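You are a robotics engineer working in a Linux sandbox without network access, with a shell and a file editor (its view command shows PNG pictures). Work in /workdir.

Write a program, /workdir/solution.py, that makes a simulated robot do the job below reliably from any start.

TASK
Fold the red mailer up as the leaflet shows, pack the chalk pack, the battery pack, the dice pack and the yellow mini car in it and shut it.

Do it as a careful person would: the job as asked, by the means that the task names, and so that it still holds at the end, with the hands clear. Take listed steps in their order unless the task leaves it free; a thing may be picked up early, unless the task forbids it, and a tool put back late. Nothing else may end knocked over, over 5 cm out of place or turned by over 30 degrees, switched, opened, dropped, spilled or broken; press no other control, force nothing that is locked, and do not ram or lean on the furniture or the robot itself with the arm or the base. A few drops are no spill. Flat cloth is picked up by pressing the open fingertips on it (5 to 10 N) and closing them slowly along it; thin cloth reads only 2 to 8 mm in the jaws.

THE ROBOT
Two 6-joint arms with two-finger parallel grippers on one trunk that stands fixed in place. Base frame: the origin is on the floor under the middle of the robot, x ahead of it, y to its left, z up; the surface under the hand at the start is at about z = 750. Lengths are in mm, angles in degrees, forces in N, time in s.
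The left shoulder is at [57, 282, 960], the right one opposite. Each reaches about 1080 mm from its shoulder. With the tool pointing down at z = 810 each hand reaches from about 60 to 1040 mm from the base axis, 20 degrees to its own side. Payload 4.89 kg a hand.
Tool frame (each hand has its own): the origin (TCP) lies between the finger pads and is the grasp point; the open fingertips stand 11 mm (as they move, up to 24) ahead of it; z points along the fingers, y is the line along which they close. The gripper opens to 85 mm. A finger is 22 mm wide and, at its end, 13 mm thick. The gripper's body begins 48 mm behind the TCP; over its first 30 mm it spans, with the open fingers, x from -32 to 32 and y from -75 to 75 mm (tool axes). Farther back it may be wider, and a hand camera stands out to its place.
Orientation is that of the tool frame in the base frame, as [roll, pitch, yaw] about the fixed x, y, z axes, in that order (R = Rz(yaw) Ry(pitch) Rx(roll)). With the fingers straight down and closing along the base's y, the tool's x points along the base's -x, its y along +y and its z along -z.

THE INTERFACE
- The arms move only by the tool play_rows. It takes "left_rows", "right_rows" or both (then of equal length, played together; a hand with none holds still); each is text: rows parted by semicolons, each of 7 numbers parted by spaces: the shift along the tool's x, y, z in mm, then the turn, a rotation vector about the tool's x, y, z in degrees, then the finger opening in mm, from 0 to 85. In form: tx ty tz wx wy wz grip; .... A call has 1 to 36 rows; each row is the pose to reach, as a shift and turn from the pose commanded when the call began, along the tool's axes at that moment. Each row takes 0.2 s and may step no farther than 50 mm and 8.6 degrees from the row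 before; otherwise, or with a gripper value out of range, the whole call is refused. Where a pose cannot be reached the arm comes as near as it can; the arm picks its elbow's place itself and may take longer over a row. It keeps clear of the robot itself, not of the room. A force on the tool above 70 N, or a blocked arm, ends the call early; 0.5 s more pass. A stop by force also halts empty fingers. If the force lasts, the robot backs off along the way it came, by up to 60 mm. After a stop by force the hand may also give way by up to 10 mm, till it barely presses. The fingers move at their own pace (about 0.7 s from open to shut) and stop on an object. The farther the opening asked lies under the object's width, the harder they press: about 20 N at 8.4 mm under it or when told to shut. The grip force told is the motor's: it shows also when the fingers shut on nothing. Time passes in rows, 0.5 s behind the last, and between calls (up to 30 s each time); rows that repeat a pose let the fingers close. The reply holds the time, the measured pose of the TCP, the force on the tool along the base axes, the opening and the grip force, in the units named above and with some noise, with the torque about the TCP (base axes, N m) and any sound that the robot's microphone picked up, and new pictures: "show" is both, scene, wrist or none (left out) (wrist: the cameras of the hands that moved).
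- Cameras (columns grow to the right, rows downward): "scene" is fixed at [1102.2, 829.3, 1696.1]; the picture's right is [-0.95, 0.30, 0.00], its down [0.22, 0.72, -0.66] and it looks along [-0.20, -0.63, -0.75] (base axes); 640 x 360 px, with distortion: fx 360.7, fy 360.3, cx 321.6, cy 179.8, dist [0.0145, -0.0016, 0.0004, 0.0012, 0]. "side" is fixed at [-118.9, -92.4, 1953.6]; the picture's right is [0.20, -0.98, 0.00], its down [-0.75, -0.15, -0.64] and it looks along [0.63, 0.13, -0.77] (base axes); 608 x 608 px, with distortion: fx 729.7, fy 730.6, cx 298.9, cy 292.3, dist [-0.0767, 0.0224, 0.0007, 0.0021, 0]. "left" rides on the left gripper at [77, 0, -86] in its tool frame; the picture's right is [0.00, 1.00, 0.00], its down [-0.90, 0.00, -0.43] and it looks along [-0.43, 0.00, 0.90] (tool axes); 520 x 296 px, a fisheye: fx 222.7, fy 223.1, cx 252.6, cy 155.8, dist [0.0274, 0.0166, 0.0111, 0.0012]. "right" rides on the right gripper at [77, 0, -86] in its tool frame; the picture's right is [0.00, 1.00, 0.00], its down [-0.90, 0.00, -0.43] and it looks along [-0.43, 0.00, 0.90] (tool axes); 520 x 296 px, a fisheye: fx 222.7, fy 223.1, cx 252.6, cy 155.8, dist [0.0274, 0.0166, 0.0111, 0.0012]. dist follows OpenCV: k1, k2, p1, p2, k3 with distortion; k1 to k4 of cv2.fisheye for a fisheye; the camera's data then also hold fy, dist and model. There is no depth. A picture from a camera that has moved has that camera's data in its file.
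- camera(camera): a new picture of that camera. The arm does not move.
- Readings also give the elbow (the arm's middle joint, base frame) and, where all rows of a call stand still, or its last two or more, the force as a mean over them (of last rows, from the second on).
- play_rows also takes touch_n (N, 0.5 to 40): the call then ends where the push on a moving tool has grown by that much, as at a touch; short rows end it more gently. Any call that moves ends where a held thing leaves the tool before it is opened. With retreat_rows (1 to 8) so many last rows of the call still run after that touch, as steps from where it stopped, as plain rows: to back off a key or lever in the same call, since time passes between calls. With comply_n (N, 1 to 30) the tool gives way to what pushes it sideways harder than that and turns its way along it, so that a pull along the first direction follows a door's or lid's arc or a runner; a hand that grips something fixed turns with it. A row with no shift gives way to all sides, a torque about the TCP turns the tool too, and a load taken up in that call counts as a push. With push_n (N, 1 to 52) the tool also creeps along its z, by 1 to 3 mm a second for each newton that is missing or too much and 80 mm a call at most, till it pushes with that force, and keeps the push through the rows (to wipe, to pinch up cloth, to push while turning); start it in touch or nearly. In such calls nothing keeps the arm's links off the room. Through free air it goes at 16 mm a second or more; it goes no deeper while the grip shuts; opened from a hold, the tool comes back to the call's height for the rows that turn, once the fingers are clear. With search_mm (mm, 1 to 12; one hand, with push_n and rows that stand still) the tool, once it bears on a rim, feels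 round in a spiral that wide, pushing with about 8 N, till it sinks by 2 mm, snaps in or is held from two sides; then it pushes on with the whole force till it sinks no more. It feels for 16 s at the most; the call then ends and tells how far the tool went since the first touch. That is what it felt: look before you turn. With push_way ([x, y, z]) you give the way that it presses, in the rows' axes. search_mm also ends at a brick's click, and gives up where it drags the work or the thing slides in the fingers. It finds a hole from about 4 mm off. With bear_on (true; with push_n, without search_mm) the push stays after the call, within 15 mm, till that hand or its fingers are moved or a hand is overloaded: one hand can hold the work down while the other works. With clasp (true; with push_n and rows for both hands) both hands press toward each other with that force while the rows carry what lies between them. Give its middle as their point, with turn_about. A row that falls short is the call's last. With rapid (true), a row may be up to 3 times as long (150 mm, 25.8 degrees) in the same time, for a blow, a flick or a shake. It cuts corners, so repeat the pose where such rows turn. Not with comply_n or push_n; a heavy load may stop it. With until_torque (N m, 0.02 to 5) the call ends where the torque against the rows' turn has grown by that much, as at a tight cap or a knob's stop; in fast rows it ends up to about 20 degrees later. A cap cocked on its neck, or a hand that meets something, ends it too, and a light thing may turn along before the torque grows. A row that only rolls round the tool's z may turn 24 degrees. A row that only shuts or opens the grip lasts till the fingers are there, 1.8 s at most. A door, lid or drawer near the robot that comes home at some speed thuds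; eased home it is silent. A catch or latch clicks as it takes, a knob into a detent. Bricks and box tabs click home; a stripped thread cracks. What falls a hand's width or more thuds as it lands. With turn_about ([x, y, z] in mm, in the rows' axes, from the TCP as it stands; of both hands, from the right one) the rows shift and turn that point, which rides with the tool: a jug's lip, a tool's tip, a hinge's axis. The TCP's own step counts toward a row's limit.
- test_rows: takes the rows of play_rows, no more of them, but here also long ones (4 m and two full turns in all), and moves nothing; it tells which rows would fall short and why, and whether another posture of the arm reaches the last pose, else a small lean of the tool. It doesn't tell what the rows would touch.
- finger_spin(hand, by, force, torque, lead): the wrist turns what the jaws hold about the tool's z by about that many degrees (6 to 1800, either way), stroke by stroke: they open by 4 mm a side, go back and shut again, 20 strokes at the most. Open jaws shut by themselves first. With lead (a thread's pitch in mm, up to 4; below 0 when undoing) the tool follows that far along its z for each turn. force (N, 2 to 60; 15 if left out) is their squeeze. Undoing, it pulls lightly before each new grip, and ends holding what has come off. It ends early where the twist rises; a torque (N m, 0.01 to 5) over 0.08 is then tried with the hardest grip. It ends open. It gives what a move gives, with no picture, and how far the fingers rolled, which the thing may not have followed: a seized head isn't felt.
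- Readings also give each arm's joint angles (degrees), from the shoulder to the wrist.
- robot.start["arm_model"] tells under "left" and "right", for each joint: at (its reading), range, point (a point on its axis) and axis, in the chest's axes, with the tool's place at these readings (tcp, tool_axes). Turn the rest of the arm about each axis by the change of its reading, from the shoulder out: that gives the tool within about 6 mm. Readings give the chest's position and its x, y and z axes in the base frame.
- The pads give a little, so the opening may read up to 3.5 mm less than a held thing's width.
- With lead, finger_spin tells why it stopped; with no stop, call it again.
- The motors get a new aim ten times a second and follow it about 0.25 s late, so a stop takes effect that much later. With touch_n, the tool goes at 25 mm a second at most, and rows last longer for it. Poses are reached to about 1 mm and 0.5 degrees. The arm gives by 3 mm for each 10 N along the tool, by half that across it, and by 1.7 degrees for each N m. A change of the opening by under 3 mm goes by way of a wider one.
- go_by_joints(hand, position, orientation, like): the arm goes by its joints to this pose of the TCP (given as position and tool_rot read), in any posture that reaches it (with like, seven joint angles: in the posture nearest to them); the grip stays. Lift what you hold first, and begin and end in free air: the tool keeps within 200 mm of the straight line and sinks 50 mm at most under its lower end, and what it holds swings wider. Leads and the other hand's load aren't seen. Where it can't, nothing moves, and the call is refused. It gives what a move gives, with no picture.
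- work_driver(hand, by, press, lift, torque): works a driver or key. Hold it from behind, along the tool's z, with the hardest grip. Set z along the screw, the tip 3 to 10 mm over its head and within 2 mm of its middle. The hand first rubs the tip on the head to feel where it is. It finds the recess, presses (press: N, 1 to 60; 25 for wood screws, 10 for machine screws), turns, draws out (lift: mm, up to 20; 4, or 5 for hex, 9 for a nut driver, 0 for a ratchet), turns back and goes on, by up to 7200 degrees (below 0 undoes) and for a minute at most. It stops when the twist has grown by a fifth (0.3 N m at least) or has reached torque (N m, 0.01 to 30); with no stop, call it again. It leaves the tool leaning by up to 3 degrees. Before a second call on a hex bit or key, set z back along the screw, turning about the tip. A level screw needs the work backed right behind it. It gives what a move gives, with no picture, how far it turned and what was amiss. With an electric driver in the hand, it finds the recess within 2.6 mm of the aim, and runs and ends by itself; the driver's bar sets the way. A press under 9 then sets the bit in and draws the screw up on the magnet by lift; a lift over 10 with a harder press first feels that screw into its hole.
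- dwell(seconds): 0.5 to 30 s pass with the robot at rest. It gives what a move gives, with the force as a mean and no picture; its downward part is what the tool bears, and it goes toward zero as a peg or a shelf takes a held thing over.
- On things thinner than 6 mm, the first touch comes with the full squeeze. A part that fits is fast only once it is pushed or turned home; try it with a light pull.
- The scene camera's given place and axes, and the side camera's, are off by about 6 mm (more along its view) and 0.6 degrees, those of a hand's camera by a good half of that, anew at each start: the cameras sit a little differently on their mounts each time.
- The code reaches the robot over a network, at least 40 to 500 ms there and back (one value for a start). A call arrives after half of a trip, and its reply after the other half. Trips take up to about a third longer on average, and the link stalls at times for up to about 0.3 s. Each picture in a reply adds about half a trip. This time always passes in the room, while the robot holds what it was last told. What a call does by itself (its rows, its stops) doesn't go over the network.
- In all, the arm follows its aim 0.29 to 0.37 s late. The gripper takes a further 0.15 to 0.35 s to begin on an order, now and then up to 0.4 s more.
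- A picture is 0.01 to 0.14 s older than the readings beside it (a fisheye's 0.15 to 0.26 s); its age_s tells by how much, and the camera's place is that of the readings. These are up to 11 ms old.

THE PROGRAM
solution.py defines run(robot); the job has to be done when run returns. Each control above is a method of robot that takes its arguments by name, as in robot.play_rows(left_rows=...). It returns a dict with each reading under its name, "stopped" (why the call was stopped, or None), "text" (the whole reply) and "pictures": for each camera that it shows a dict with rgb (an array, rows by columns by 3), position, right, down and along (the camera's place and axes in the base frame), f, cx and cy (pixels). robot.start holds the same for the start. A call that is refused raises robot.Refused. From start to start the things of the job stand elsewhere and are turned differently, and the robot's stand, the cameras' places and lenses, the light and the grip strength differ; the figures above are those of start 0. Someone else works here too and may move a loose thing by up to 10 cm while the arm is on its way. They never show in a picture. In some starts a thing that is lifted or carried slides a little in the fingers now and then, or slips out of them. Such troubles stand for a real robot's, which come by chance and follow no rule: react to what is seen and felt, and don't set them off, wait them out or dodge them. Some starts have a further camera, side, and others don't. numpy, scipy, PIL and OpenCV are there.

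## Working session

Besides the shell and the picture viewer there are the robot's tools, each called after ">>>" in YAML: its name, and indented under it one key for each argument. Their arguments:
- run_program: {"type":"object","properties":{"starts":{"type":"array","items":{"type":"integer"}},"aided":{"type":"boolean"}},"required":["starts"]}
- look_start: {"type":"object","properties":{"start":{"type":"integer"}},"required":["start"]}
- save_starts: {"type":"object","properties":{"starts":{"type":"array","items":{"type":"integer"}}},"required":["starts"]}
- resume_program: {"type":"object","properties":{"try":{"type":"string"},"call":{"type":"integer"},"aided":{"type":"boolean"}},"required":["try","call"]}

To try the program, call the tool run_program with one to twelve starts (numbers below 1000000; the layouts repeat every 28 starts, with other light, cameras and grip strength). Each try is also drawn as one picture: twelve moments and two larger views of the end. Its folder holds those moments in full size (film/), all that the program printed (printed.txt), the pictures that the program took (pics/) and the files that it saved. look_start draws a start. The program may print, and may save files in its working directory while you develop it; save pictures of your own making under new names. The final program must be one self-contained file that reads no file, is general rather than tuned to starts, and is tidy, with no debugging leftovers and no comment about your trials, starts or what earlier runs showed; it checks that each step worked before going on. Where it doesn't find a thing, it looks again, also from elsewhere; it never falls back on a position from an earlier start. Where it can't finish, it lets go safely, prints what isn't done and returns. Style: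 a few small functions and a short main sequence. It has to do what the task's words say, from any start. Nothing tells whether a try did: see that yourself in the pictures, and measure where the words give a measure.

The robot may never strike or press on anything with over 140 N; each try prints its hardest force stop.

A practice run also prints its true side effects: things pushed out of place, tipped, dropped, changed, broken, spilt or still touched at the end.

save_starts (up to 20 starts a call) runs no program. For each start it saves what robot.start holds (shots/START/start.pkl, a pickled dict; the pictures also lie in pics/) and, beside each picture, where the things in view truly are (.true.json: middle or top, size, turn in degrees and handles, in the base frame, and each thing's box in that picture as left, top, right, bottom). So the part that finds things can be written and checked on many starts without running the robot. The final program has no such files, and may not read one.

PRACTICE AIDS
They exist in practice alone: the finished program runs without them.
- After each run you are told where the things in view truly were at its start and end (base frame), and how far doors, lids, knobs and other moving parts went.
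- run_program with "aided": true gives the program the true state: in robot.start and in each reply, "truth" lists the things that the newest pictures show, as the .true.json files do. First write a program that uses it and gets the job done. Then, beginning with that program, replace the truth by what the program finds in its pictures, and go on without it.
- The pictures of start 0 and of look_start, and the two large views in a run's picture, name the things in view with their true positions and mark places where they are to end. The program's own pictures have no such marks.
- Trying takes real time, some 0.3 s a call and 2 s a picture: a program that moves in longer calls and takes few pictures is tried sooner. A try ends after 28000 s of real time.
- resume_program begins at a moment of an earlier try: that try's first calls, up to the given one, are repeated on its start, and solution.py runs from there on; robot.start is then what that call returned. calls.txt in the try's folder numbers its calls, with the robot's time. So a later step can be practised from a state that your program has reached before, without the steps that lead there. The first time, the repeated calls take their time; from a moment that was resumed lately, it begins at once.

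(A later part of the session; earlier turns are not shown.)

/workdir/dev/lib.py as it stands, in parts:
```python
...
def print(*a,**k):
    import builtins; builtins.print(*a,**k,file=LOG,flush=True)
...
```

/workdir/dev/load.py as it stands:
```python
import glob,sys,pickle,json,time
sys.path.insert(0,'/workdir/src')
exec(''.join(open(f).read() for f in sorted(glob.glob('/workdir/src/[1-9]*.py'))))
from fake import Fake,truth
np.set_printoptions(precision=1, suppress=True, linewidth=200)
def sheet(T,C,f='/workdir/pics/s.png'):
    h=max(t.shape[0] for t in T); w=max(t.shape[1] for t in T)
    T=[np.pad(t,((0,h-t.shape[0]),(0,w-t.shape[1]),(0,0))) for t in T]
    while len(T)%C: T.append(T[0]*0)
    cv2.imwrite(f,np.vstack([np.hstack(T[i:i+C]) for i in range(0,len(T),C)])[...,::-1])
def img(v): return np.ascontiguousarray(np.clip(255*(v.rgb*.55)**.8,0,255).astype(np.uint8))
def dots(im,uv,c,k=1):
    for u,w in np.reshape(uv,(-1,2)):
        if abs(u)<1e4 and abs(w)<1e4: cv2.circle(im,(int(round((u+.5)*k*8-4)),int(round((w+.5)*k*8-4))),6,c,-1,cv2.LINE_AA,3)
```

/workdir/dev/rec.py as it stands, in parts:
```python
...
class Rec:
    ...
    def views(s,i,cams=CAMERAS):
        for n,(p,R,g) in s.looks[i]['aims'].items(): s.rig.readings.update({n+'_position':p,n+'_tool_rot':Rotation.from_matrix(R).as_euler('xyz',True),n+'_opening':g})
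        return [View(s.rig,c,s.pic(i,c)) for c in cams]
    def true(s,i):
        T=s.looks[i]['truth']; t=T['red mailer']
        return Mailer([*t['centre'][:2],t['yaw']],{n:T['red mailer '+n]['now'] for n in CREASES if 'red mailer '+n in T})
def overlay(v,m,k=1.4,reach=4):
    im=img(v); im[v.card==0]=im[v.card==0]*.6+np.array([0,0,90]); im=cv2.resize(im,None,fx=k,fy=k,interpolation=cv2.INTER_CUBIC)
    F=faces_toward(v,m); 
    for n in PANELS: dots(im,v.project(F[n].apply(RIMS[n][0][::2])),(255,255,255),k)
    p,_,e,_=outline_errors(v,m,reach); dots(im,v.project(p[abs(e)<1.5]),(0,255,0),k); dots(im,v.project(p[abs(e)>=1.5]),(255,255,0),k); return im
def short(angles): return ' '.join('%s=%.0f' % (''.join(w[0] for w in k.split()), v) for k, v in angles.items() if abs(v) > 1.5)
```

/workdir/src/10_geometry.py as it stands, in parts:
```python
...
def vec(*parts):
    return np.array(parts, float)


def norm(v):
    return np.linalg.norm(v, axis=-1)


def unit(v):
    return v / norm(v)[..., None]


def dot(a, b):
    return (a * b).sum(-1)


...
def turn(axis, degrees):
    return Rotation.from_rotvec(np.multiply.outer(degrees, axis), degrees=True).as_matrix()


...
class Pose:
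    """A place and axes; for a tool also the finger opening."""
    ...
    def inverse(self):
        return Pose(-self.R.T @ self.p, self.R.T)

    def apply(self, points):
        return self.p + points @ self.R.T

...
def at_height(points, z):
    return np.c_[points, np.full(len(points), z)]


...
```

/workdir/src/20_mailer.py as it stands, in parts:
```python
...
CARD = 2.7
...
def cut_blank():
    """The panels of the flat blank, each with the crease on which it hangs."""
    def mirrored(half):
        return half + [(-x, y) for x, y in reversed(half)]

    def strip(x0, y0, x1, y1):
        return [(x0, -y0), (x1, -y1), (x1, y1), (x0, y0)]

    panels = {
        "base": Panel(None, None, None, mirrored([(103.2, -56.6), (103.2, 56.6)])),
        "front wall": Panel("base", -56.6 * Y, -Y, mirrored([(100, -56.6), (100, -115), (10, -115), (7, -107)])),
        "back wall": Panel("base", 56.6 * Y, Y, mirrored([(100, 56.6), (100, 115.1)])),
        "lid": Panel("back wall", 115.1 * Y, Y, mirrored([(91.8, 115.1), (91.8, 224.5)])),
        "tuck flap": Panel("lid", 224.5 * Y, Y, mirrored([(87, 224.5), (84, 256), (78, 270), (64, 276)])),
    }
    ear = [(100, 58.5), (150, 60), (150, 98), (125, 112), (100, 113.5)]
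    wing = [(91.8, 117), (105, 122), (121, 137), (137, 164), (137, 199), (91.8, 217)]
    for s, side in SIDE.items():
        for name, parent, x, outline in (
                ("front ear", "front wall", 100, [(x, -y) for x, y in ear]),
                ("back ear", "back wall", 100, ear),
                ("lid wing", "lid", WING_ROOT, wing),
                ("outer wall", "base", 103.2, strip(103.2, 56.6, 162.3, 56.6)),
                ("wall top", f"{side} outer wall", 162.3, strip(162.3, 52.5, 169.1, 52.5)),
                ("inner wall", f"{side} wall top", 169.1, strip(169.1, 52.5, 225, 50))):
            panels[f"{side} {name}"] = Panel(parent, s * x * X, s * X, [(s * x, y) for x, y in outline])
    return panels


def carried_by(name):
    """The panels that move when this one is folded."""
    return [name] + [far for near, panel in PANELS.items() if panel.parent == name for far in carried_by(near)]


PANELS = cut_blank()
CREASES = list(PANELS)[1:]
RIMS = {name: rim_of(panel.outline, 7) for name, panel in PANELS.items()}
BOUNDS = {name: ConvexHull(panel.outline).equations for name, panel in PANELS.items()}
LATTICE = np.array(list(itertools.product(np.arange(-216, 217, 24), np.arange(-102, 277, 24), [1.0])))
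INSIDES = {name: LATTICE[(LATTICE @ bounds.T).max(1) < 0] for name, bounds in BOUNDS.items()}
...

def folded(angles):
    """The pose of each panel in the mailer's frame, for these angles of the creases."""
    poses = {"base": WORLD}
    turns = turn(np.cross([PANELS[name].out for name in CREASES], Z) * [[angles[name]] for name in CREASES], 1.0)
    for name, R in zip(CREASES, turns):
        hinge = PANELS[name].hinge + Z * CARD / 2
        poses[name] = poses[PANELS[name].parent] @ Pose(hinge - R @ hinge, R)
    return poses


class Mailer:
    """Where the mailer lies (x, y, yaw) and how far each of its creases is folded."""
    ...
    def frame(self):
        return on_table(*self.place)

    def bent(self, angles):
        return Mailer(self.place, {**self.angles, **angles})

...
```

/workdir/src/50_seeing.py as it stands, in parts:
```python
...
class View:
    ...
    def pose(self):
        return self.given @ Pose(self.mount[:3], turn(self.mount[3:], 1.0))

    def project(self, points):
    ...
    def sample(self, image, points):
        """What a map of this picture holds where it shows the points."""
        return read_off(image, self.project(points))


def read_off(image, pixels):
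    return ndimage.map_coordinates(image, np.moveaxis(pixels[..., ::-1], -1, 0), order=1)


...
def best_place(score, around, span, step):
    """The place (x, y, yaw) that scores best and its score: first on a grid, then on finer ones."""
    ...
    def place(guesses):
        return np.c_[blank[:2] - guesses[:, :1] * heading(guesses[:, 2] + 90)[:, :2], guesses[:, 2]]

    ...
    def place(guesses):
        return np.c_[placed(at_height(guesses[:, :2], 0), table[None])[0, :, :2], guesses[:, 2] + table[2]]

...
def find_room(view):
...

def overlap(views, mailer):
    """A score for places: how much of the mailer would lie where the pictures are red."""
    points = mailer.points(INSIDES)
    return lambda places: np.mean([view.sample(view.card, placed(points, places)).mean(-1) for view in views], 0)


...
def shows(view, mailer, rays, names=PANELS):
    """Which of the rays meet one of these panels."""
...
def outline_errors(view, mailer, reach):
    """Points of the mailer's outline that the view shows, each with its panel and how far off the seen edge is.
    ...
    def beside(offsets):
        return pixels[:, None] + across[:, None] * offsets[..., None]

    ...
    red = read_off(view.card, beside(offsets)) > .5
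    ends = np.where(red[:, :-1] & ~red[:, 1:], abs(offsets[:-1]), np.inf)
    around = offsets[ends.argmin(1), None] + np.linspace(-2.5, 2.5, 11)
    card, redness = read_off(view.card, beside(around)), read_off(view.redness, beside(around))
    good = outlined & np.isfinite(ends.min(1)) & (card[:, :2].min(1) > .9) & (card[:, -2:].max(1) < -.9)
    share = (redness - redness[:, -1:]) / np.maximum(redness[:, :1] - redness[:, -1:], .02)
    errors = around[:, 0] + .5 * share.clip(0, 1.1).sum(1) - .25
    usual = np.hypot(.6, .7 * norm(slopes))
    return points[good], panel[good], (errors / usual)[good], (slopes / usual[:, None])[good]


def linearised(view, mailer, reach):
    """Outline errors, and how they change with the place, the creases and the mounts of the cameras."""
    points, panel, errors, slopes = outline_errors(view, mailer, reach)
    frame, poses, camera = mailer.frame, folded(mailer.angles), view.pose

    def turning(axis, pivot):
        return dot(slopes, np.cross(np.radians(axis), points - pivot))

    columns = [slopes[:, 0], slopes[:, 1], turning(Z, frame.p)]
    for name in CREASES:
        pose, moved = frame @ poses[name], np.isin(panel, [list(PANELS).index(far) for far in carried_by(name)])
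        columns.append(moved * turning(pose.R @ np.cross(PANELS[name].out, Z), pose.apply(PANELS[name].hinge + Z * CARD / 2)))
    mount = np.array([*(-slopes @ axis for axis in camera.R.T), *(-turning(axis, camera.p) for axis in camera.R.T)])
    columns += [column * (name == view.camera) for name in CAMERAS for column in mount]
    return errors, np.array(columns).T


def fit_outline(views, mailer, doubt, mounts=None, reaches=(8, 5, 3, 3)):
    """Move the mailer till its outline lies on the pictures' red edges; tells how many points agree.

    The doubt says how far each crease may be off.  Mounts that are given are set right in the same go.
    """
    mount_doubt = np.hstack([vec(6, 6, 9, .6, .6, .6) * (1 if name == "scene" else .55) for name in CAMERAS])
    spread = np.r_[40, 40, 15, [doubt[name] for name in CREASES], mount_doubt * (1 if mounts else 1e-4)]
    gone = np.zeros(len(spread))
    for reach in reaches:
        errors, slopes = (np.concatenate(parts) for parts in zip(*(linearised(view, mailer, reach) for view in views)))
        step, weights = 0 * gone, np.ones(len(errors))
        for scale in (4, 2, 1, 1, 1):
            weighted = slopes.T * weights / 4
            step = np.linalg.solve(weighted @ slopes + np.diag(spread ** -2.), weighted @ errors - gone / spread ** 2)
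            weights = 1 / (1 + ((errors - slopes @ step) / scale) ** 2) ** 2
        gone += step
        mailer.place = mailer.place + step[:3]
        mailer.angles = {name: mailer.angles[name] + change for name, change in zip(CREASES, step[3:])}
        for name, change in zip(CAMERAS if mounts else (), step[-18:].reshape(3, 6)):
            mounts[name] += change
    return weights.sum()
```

View /workdir/pics/s.png

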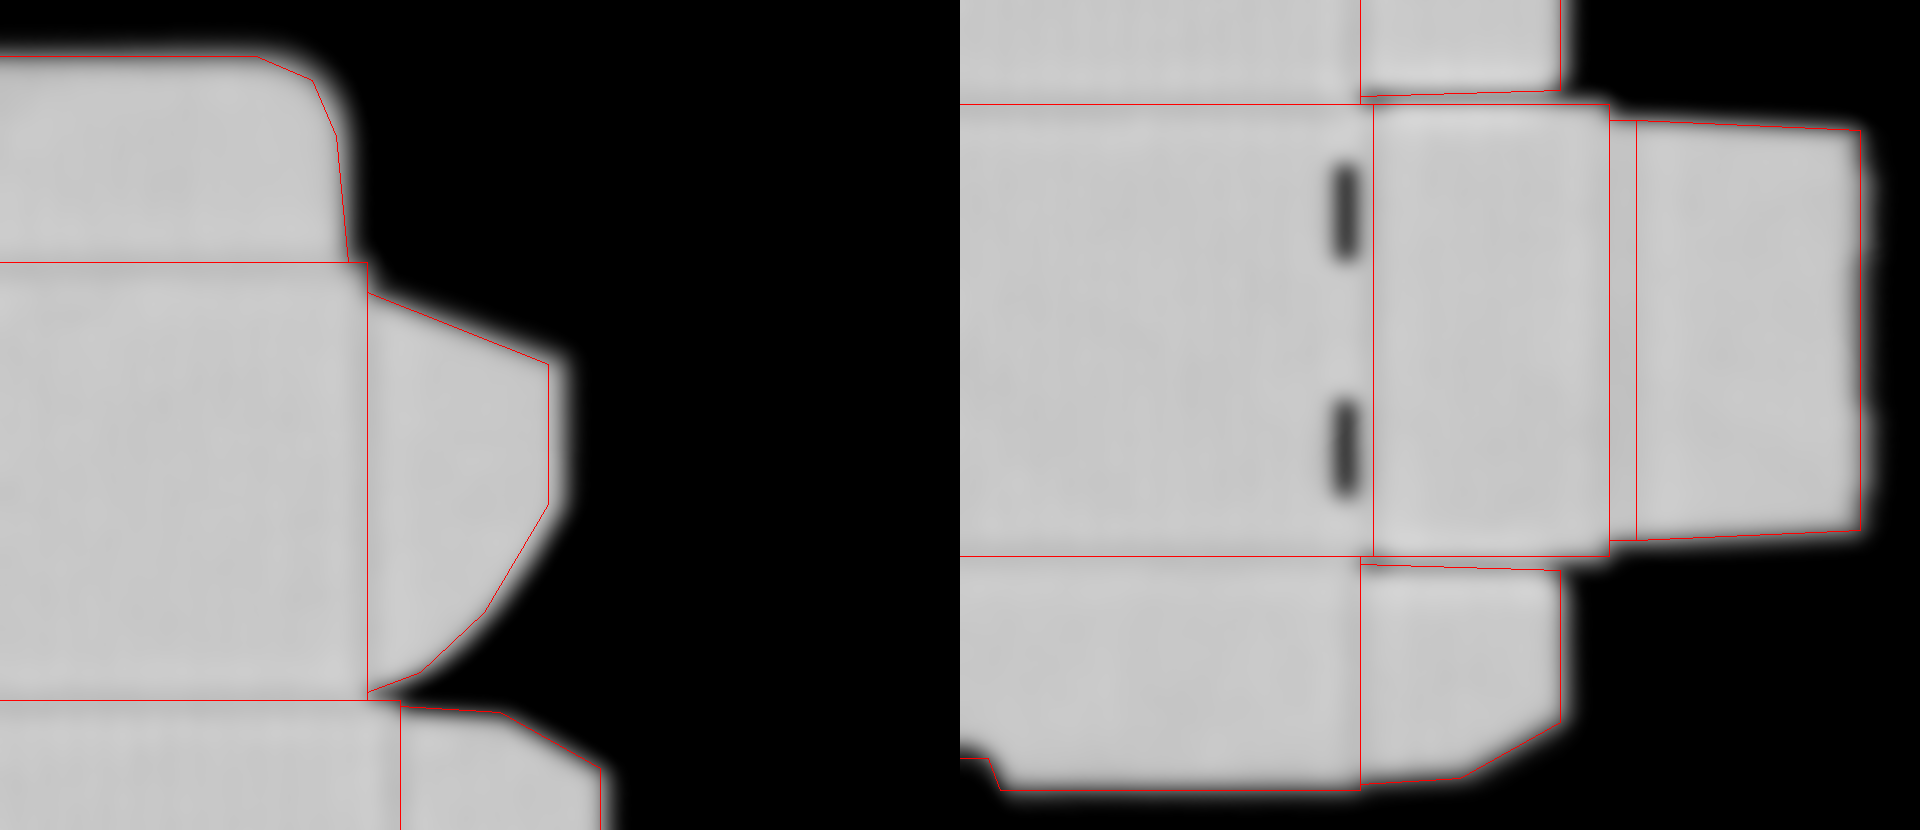

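```bash
cd /workdir/src; python3 - <<'E'
s=open('20_mailer.py').read()
s=s.replace("[(100, -56.6), (100, -115), (10, -115), (7, -107)]","[(100, -56.6), (100, -115), (11.5, -115), (6, -105)]")
s=s.replace("[(87, 224.5), (84, 256), (78, 270), (64, 276)]","[(87.2, 224.5), (86.2, 260), (80, 271), (67, 276.3)]")
s=s.replace("[(100, 58.5), (150, 60), (150, 98), (125, 112), (100, 113.5)]","[(100, 58.5), (151.5, 60), (151.5, 97), (126, 111), (100, 112.6)]")
s=s.replace("[(91.8, 117), (105, 122), (121, 137), (137, 164), (137, 199), (91.8, 217)]","[(91.8, 116), (109, 123.5), (124, 137.5), (141, 163), (141, 199.5), (91.8, 217.3)]")
s=s.replace("strip(162.3, 52.5, 169.1, 52.5)","strip(162.3, 53, 169.1, 53)").replace("strip(169.1, 52.5, 225, 50)","strip(169.1, 53, 225, 50.3)")
i=s.index('LATTICE ='); j=s.index('def folded')
s=s[:i]+'''COARSE, FINE = insides(24), insides(8)
FACES = {name: np.vstack([COARSE[name], RIMS[name][0][::5], at_height(PANELS[name].outline, 1)]) for name in PANELS}


'''+s[j:]
s=s.replace('''PANELS = cut_blank()''','''def insides(spacing):
    """Evenly spread points inside each panel."""
    lattice = np.array(list(itertools.product(np.arange(-216, 217, spacing), np.arange(-110, 277, spacing), [1.0])))
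    return {name: lattice[(lattice @ bounds.T).max(1) < 0] for name, bounds in BOUNDS.items()}


PANELS = cut_blank()''')
open('20_mailer.py','w').write(s)
s=open('50_seeing.py').read()
s=s.replace("INSIDES","COARSE")
s=s.replace('''    return points[good], panel[good], (errors / usual)[good], (slopes / usual[:, None])[good]
''','''    due = outlined & (abs(read_off(view.card, beside(vec(-2, 2)))).min(1) > .9)
    return Outline(points[good], panel[good], (errors / usual)[good], (slopes / usual[:, None])[good], (due | good).sum())
''').replace("    points, panel, errors, slopes = outline_errors(view, mailer, reach)","    points, panel, errors, slopes, _ = outline_errors(view, mailer, reach)")
s=s.replace('''def overlap(views''','''Outline = namedtuple("Outline", "points panels errors slopes due")


def overlap(views''')
s=s.replace('''    return weights.sum()
''','''

def agreement(views, mailer):
    """The share of the mailer's outline that the pictures bear out."""
    outlines = [outline_errors(view, mailer, 4) for view in views]
    return sum((abs(outline.errors) < 2).sum() for outline in outlines) / (10 + sum(outline.due for outline in outlines))


def scan_crease(views, mailer, name):
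    """The angle of a crease at which its panels best explain the red that the rest leaves unexplained."""
    moving, poses, now = carried_by(name), folded(mailer.angles), mailer.angles[name]
    crease = mailer.frame @ poses[name] @ Pose(PANELS[name].hinge + Z * CARD / 2, np.eye(3))
    relative = {far: crease.inverse() @ mailer.frame @ poses[far] for far in moving}
    angles = np.r_[now, np.arange(0 if PANELS[name].parent == "base" else -72, 125, 6)]
    spins = (crease.R @ turn(np.cross(PANELS[name].out, Z), angles - now)).swapaxes(1, 2)
    points = crease.p + np.vstack([relative[far].apply(FINE[far]) for far in moving]) @ spins
    normals = np.vstack([np.tile(relative[far].R[:, 2], (len(FINE[far]), 1)) for far in moving]) @ spins
    area = 0
    for view in views:
        rays = unit(points - view.pose.p)
        bare = ~shows(view, mailer, rays, [other for other in PANELS if other not in moving])
        area = area + 64 * (view.sample(view.card, points) * bare * abs(dot(rays, normals))).sum(1)
    return angles[np.argmax(area - 250 * (angles != now) - 4 * abs(angles - now))]


def fitted(views, guess, loose):
    """The mailer as the pictures show it, found from a guess, and how well they agree with it."""
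    mailer = guess.bent({})
    doubt = {name: 8 if name in loose else 2 for name in CREASES}
    for _ in range(2):
        before = dict(mailer.angles)
        for name in loose:
            mailer.angles[name] = scan_crease(views, mailer, name)
        settled = mailer.angles == before
        fit_outline(views, mailer, doubt)
        if settled:
            break
    return agreement(views, mailer), mailer


def measure_mailer(views, guesses, loose):
    """The best fit from any of the guesses, with a wide search if the mailer is not where it was."""
    def searched(guess):
        return Mailer(best_place(overlap(views, guess), guess.place, (140, 140, 40), (20, 20, 10))[0], guess.angles)

    best = (0, guesses[0])
    for guess in itertools.chain(guesses, map(searched, guesses)):
        best = max(best, fitted(views, guess, loose), key=lambda fit: fit[0])
        if best[0] > .75:
            break
    return best
''').replace("; tells how many points agree.",".")
open('50_seeing.py','w').write(s)
E
cd ../dev; sed -i 's/p,_,e,_=outline_errors/p,_,e,_,_=outline_errors/' rec.py; cat >> rec.py <<'E'
def calibrated(run):
    r=Rec(run); rig=r.rig; rig.room,rig.mailer=find_room(r.views(0,['scene'])[0]); m=rig.mailer; flat=dict.fromkeys(CREASES,.01)
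    V=r.views(1)+[r.views(i,['left'])[0] for i in (2,3)]+[r.views(i,['right'])[0] for i in (4,5)]
    m.place=best_place(overlap(V[1:],m),m.place,(60,60,8),(10,10,4))[0]
    fit_outline(V,m,flat,rig.mounts,(14,10,8,5,3,3)); print(m.place.round(2).tolist(),[round(float(np.median(abs(outline_errors(v,m,3)[2]))),2) for v in V],agreement(V,m))
    rig.room,_=find_room(r.views(0,['scene'])[0]); return r
E
cat > t_trk.py <<'E'
from rec import *
r=calibrated(sys.argv[1]); m=r.rig.mailer; rng=np.random.default_rng(0); out={}
for i in range(6,len(r.looks)):
    V=r.views(i); T=r.true(i); t=time.time()
    # guess: creases that changed a lot get the true value +-8, as an expected result would
    P=r.true(i-1); g=m.bent({n:T.angles[n]+rng.uniform(-8,8) for n in CREASES if abs(T.angles[n]-P.angles[n])>25 and T.angles[n]>40})
    if norm(T.place-P.place)>30: g.place=T.place+rng.uniform(-5,5,3)
    locked=[n for n in CREASES if n.split()[0] in('left','right') and 'lid' not in n and g.angles[n.split()[0]+' inner wall']>75]
    q,m=measure_mailer(V,[g,m],[n for n in CREASES if n not in locked]); out[i]=(m.place,m.angles)
    print(i,r.looks[i]['by'].replace('look/','')[:11].ljust(11),'%.1fs q%.2f'%(time.time()-t,q),m.place-T.place,' '.join('%s=%.0f(%.0f)'%(''.join(w[0] for w in n.split()),m.angles[n],T.angles[n]) for n in CREASES if abs(m.angles[n]-T.angles[n])>4))
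pickle.dump(out,open('trk.pkl','wb'))
E
python3 t_trk.py 043_start19
```

```text
[684.8, 69.43, -166.28] [0.21, 0.27, 0.31, 0.28, 0.33, 0.35, 0.38] 0.9869952087611226
6 perform     2.2s q0.97 [-0.3 -0.8 -0.2] 
7 nip         2.5s q0.89 [-0.9 -0.9 -0.3] 
8 nip         1.9s q0.84 [-0.7 -0.1  0.1] rlw=6(0)
9 scoop       2.1s q0.82 [ 0.2  0.7 -0.4] rlw=7(0)
10 survey/run  2.2s q0.96 [-0.8 -1.2 -0.2] 
11 perform     2.4s q0.96 [-0.8 -1.1 -0.2] 
12 nip         2.4s q0.80 [-1.6 -1.2 -0.2] lfe=-5(-0)
13 scoop       2.2s q0.76 [-1.8 -2.2  0. ] lfe=-5(-0)
14 fold_back   8.7s q0.71 [-2.  -1.6  0.2] lfe=-5(-0)
15 survey/run  2.0s q0.91 [-0.9 -0.7  0.1] l=-12(-16) rbe=-45(-40) llw=5(-0)
16 survey/run  1.9s q0.91 [-0.8 -0.6 -0.2] 
17 perform     2.0s q0.89 [-0.1  0.3 -0.2] rwt=5(-0)
18 fold_front  2.1s q0.81 [ 0.  -0.7 -0.2] fw=35(47) rfe=5(0) rwt=6(-0) lfe=6(-0) lwt=-4(-0)
19 survey/run  1.8s q0.83 [ 1.  -1.2  0. ] rwt=6(-0) lfe=-28(-32) liw=6(-0)
20 perform     1.9s q0.79 [ 0.8  0.1 -0.1] rwt=5(-0) lwt=-6(-0)
21 fold_ears   1.2s q0.76 [-0.4 -2.7 -0.4] rwt=5(-0) lbe=-35(-40) lwt=-8(-0)
22 fold_ears   9.1s q0.74 [-0.2 -1.4 -0.3] fw=8(85) rfe=2(91) lwt=-4(-0)
23 survey/run  1.9s q0.88 [-0.3 -1.2 -0.1] rfe=0(91) rwt=14(0) riw=-10(-0)
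24 perform     10.2s q0.70 [ 0.1  0.1 -0.2] bw=75(85) l=-6(-16) tf=11(-1) rfe=60(91) rlw=-7(1) rwt=12(0) riw=-9(-0) lbe=-44(-40) llw=12(-0)
25 fold_ears   9.6s q0.67 [-0.3  0.3 -0.2] bw=71(85) l=2(-16) rfe=60(91) rlw=10(1) rwt=12(0) riw=-13(-0) lbe=-44(-40) llw=12(-0) lwt=-9(-0) liw=8(-0)
26 fold_ears   8.7s q0.71 [-0.  -1.  -0.6] bw=71(85) l=3(-16) rfe=59(91) rlw=6(1) rwt=97(0) riw=-7(-0) lbe=-50(-40) llw=4(-0) lwt=-24(-0) liw=13(-0)
27 survey/run  2.6s q0.80 [ 0.2 -0.2 -0.1] bw=70(87) l=10(-16) tf=-7(-1) rfe=61(91) rlw=8(1) rwt=8(0) riw=-6(-0) lbe=91(86) llw=17(-0) lwt=-16(-0) liw=15(-0)
28 perform     2.4s q0.76 [ 0.8 -0.  -0.1] bw=69(87) l=11(-16) tf=-7(-1) rfe=63(91) rlw=6(1) rwt=18(0) riw=-13(-0) llw=12(-0) lwt=-15(-0) liw=15(-0)
29 nip         9.7s q0.73 [-0.5  2.4 -0.2] bw=69(87) l=7(-16) tf=-7(-1) rfe=62(91) rlw=7(1) rwt=19(0) riw=-19(-0) llw=10(-0) lwt=-16(-0) liw=14(-0)
30 scoop       1.2s q0.80 [0.6 0.7 0.2] bw=71(87) l=5(-16) tf=-7(-1) rfe=62(91) rlw=6(1) rwt=21(0) riw=-18(-0) llw=10(-0) lwt=-10(1) liw=19(9)
31 roll_side   10.6s q0.64 [ 2.5 -3.  -0.9] bw=70(87) l=8(-16) tf=-6(-1) rfe=62(91) rlw=8(1) rwt=19(0) riw=-19(-0) llw=4(-0) lwt=-4(1) liw=21(10)
32 roll_side   10.4s q0.54 [-1.4 -0.4 -0.2] bw=70(87) l=8(-16) tf=-5(-1) rfe=62(91) rlw=7(1) rwt=90(0) riw=-19(-0) llw=5(-0) lwt=-10(1) liw=16(10)
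33 survey/run  2.2s q0.84 [-0.3 -1.3 -0.2] bw=70(87) l=9(-16) tf=-8(-1) rfe=64(91) rlw=7(1) rwt=21(0) riw=-19(-0) llw=11(-0) lwt=99(93) liw=79(86)
34 perform     2.1s q0.75 [-0.7 -1.6 -0.3] bw=69(87) l=10(-16) tf=-6(-1) rfe=65(91) rlw=8(1) rwt=20(0) riw=-19(-0) llw=16(-0) lwt=99(93) liw=79(86)
35 nip         9.1s q0.69 [-0.7 -1.7 -0.5] bw=69(87) l=8(-16) tf=-6(-1) rfe=65(91) rlw=13(1) rwt=19(0) riw=-16(-0) llw=15(-0) lwt=99(93) liw=79(86)
36 scoop       8.2s q0.70 [-0.7 -1.8 -0.7] bw=69(87) l=7(-16) tf=-11(-1) rfe=65(91) rbe=93(89) rlw=13(1) rwt=14(0) riw=-8(6) llw=13(-0) lwt=99(93) liw=79(86)
37 roll_side   7.2s q0.67 [ 1.6 -1.9 -2.4] bw=75(87) l=15(-16) tf=-21(-1) rfe=65(91) rbe=54(89) rlw=66(1) rwt=15(5) riw=-7(8) lwt=99(93) liw=79(86)
38 roll_side   9.4s q0.62 [-0.8 -0.5  0.1] bw=74(87) l=14(-16) tf=-27(-1) rfe=66(91) rbe=55(89) rlw=15(1) rwt=17(5) riw=-4(8) llw=17(-0) lwt=99(93) liw=79(86)
39 survey/run  1.3s q0.85 [ 0.5 -0.1 -1. ] rfe=66(90) rbe=55(90) rwt=98(93) llw=5(-0) lwt=99(93) liw=79(86)
40 perform     0.8s q0.78 [ 0.8  1.  -0.8] rfe=67(90) rbe=55(90) rwt=99(93) lwt=99(93) liw=79(86)
41 fold_wing   7.1s q0.63 [-3.4  5.2 -0.2] fw=92(87) bw=80(85) rfe=67(90) rbe=56(90) rlw=66(1) rwt=99(93) lwt=99(93) liw=79(86)
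42 survey/run  1.6s q0.87 [ 0.5  0.8 -0.2] tf=4(-1) rfe=68(90) rbe=56(89) row=85(90) rwt=98(92) lwt=100(93) liw=79(87)
43 survey/run  1.5s q0.82 [ 2.6  0.9 -1.1] rfe=67(90) rbe=56(89) row=85(90) rwt=99(92) llw=5(-0) lwt=100(93) liw=79(87)
44 perform     0.9s q0.75 [-0.2  0.2 -0.2] rfe=67(90) rbe=56(89) rwt=99(92) lwt=100(93) liw=79(87)
45 fold_wing   6.7s q0.68 [2.6 0.8 0.3] bw=101(85) l=-18(-28) tf=-72(-1) rfe=66(90) rbe=56(89) rlw=-72(95) rwt=99(92) lwt=100(93) liw=79(87)
46 survey/run  1.6s q0.83 [ 2.2 -0.  -0.1] tf=-6(-1) rfe=67(90) rbe=56(89) rwt=99(92) lwt=100(92) liw=79(87)
47 perform     0.9s q0.77 [-0.1 -0.5  0.5] tf=-5(-1) rfe=67(90) rbe=56(89) rwt=99(92) lwt=100(92) liw=79(87)
48 fold_tuck   6.9s q0.75 [-0.9 -0.5  0.1] tf=78(-1) rfe=68(90) rbe=57(89) rwt=99(92) lwt=100(92) liw=79(87)
49 survey/run  1.6s q0.81 [ 1.1 -1.1 -0.3] bw=90(85) l=-26(-19) rfe=68(90) rbe=57(89) rwt=99(92) lwt=100(92) liw=79(87)
50 pack/run    1.5s q0.81 [ 1.3 -1.  -0.4] bw=90(85) l=-26(-19) rfe=67(90) rbe=57(89) rwt=99(92) lwt=100(92) liw=79(87)
51 pack/run    1.6s q0.82 [ 1.  -1.6  0.3] bw=94(85) l=-31(-19) rfe=68(90) rbe=57(89) rlw=99(94) rwt=99(92) lwt=100(92) liw=79(87)
52 pack/run    5.8s q0.67 [ 2.  -0.9 -0.6] bw=94(85) l=-31(-19) rfe=68(90) rbe=57(89) rlw=100(94) rwt=99(92) lwt=100(92) liw=79(87)
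53 pack/run    1.0s q0.83 [ 0.9 -1.8  0.3] bw=95(85) l=-32(-19) rfe=69(90) rbe=58(89) rlw=99(94) rwt=99(92) lwt=100(92) liw=79(87)
54 pack/run    6.3s q0.72 [ 3.3 -0.6 -1.4] bw=95(85) l=-32(-19) rfe=69(90) rbe=58(89) rwt=100(92) lwt=100(92) liw=79(87)
55 pack/run    1.5s q0.84 [ 1.  -1.5  0.3] bw=96(85) l=-34(-19) rfe=69(90) rbe=59(89) rlw=99(94) rwt=100(92) lwt=100(92) liw=79(87)
56 pack/run    0.7s q0.77 [ 2.2 -0.6 -0.9] bw=94(85) l=-32(-19) rfe=69(90) rbe=59(89) rwt=100(92) lwt=100(92) liw=79(87)
57 pack/run    1.3s q0.84 [ 1.  -1.6  0.4] bw=96(85) l=-33(-19) rfe=69(90) rbe=60(89) rlw=99(94) rwt=100(92) lwt=100(92) liw=79(87)
58 survey/pack 1.6s q0.79 [ 1.1 -1.2 -0.1] bw=91(85) l=-27(-19) rfe=68(90) rbe=61(89) rwt=101(92) lwt=100(92) liw=79(87)
59 perform     7.1s q0.69 [ 0.3 -0.5 -0.5] rfe=68(90) rbe=61(89) rlw=101(94) rwt=100(92) lwt=100(92) liw=79(87)
60 shut_lid    1.1s q0.77 [ 1.4 -1.3  0.6] bw=90(85) l=-25(-19) rfe=68(90) rbe=61(89) rlw=100(94) rwt=100(92) lwt=100(92) liw=79(87)
61 shut_lid    7.1s q0.67 [-0.1 -0.7  0.3] rfe=68(90) rbe=60(89) rlw=102(94) rwt=101(92) lwt=100(94) liw=79(86)
62 shut_lid    7.8s q0.64 [ 0.4 -0.6 -0. ] l=38(43) rfe=68(90) rbe=60(89) rlw=103(94) rwt=101(92) lwt=100(94) liw=79(86)
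63 shut_lid    5.6s q0.69 [-3.1  1.2 -0.3] fw=82(87) rfe=68(90) rbe=60(89) rlw=105(94) rwt=101(92) lwt=100(94) liw=79(86)
64 shut_lid    2.9s q0.80 [-2.9  1.3  0.6] rfe=68(90) rbe=61(89) rlw=106(94) rwt=101(92) lwt=100(94) liw=79(86)
65 survey/run  1.8s q0.81 [-0.5 -1.4 -0.1] rfe=68(90) rbe=60(89) rlw=108(94) rwt=101(92) llw=105(96) lwt=100(94) liw=79(86)
66 perform     5.1s q0.72 [-2.   0.   0.4] rfe=68(90) rbe=60(89) rlw=109(94) rwt=101(92) llw=106(96) lwt=100(94) liw=79(86)
67 shut_lid    6.6s q0.68 [ 1.  -1.   0.2] tf=25(29) rfe=68(90) rbe=60(89) rlw=110(94) rwt=101(92) llw=106(96) lwt=100(94) liw=79(86)
68 shut_lid    7.7s q0.64 [ 1.1 -1.   0.2] rfe=68(90) rbe=60(89) rlw=108(94) rwt=102(92) llw=107(96) lwt=100(94) liw=79(86)
69 shut_lid    8.2s q0.60 [ 0.8 -0.8 -0. ] rfe=68(90) rbe=60(89) rlw=72(94) rwt=102(92) llw=108(96) lwt=100(94) liw=79(86)
70 shut_lid    8.1s q0.61 [ 1.3 -0.5  0.2] l=46(51) rfe=68(90) rbe=60(89) rlw=73(94) rwt=102(92) llw=109(96) lwt=100(94) liw=79(86)
71 shut_lid    3.1s q0.78 [-3.2  2.   0.3] fw=79(87) rfe=69(90) rbe=60(89) rlw=73(94) rwt=102(92) llw=109(96) lwt=100(94) liw=79(86)
72 survey/run  1.8s q0.81 [-0.5 -0.7  0.2] rfe=69(90) rbe=60(89) rlw=75(94) rwt=102(92) llw=108(96) lwt=100(94) liw=79(86)
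```

```bash
cd /workdir/dev; cat > t_ov.py <<'E'
from rec import *
r=calibrated(sys.argv[1]); T=[]
for i in map(int,sys.argv[2:]):
    V=r.views(i); m=r.true(i); fit_outline(V,m,dict.fromkeys(CREASES,.1)); print(i,agreement(V,m),m.place-r.true(i).place)
    for v in V:
        if v.camera=='scene':
            u=(v.project(m.frame.apply(vec(0,30,40)))*3.4).astype(int); T.append(overlay(v,m,3.4)[max(0,u[1]-207):u[1]+207,max(0,u[0]-250):u[0]+250])
        else: T.append(overlay(v,m))
H=[np.hstack([np.pad(t,((0,414-min(414,t.shape[0])),(0,0),(0,0)))[:414] for t in T[i:i+3]]) for i in range(0,len(T),3)]
sheet(H,1)
E
python3 t_ov.py 043_start19 22 27 41 49
```

```text
[684.8, 69.43, -166.28] [0.21, 0.27, 0.31, 0.28, 0.33, 0.35, 0.38] 0.9869952087611226
22 0.6654135338345865 [-0.  -0.1 -0.2]
27 0.9114139693356048 [ 0.2 -0.9 -0.1]
41 0.3023255813953488 [-0.3  1.6  0.4]
49 0.7634228187919463 [-0.1 -1.2  0.1]
```

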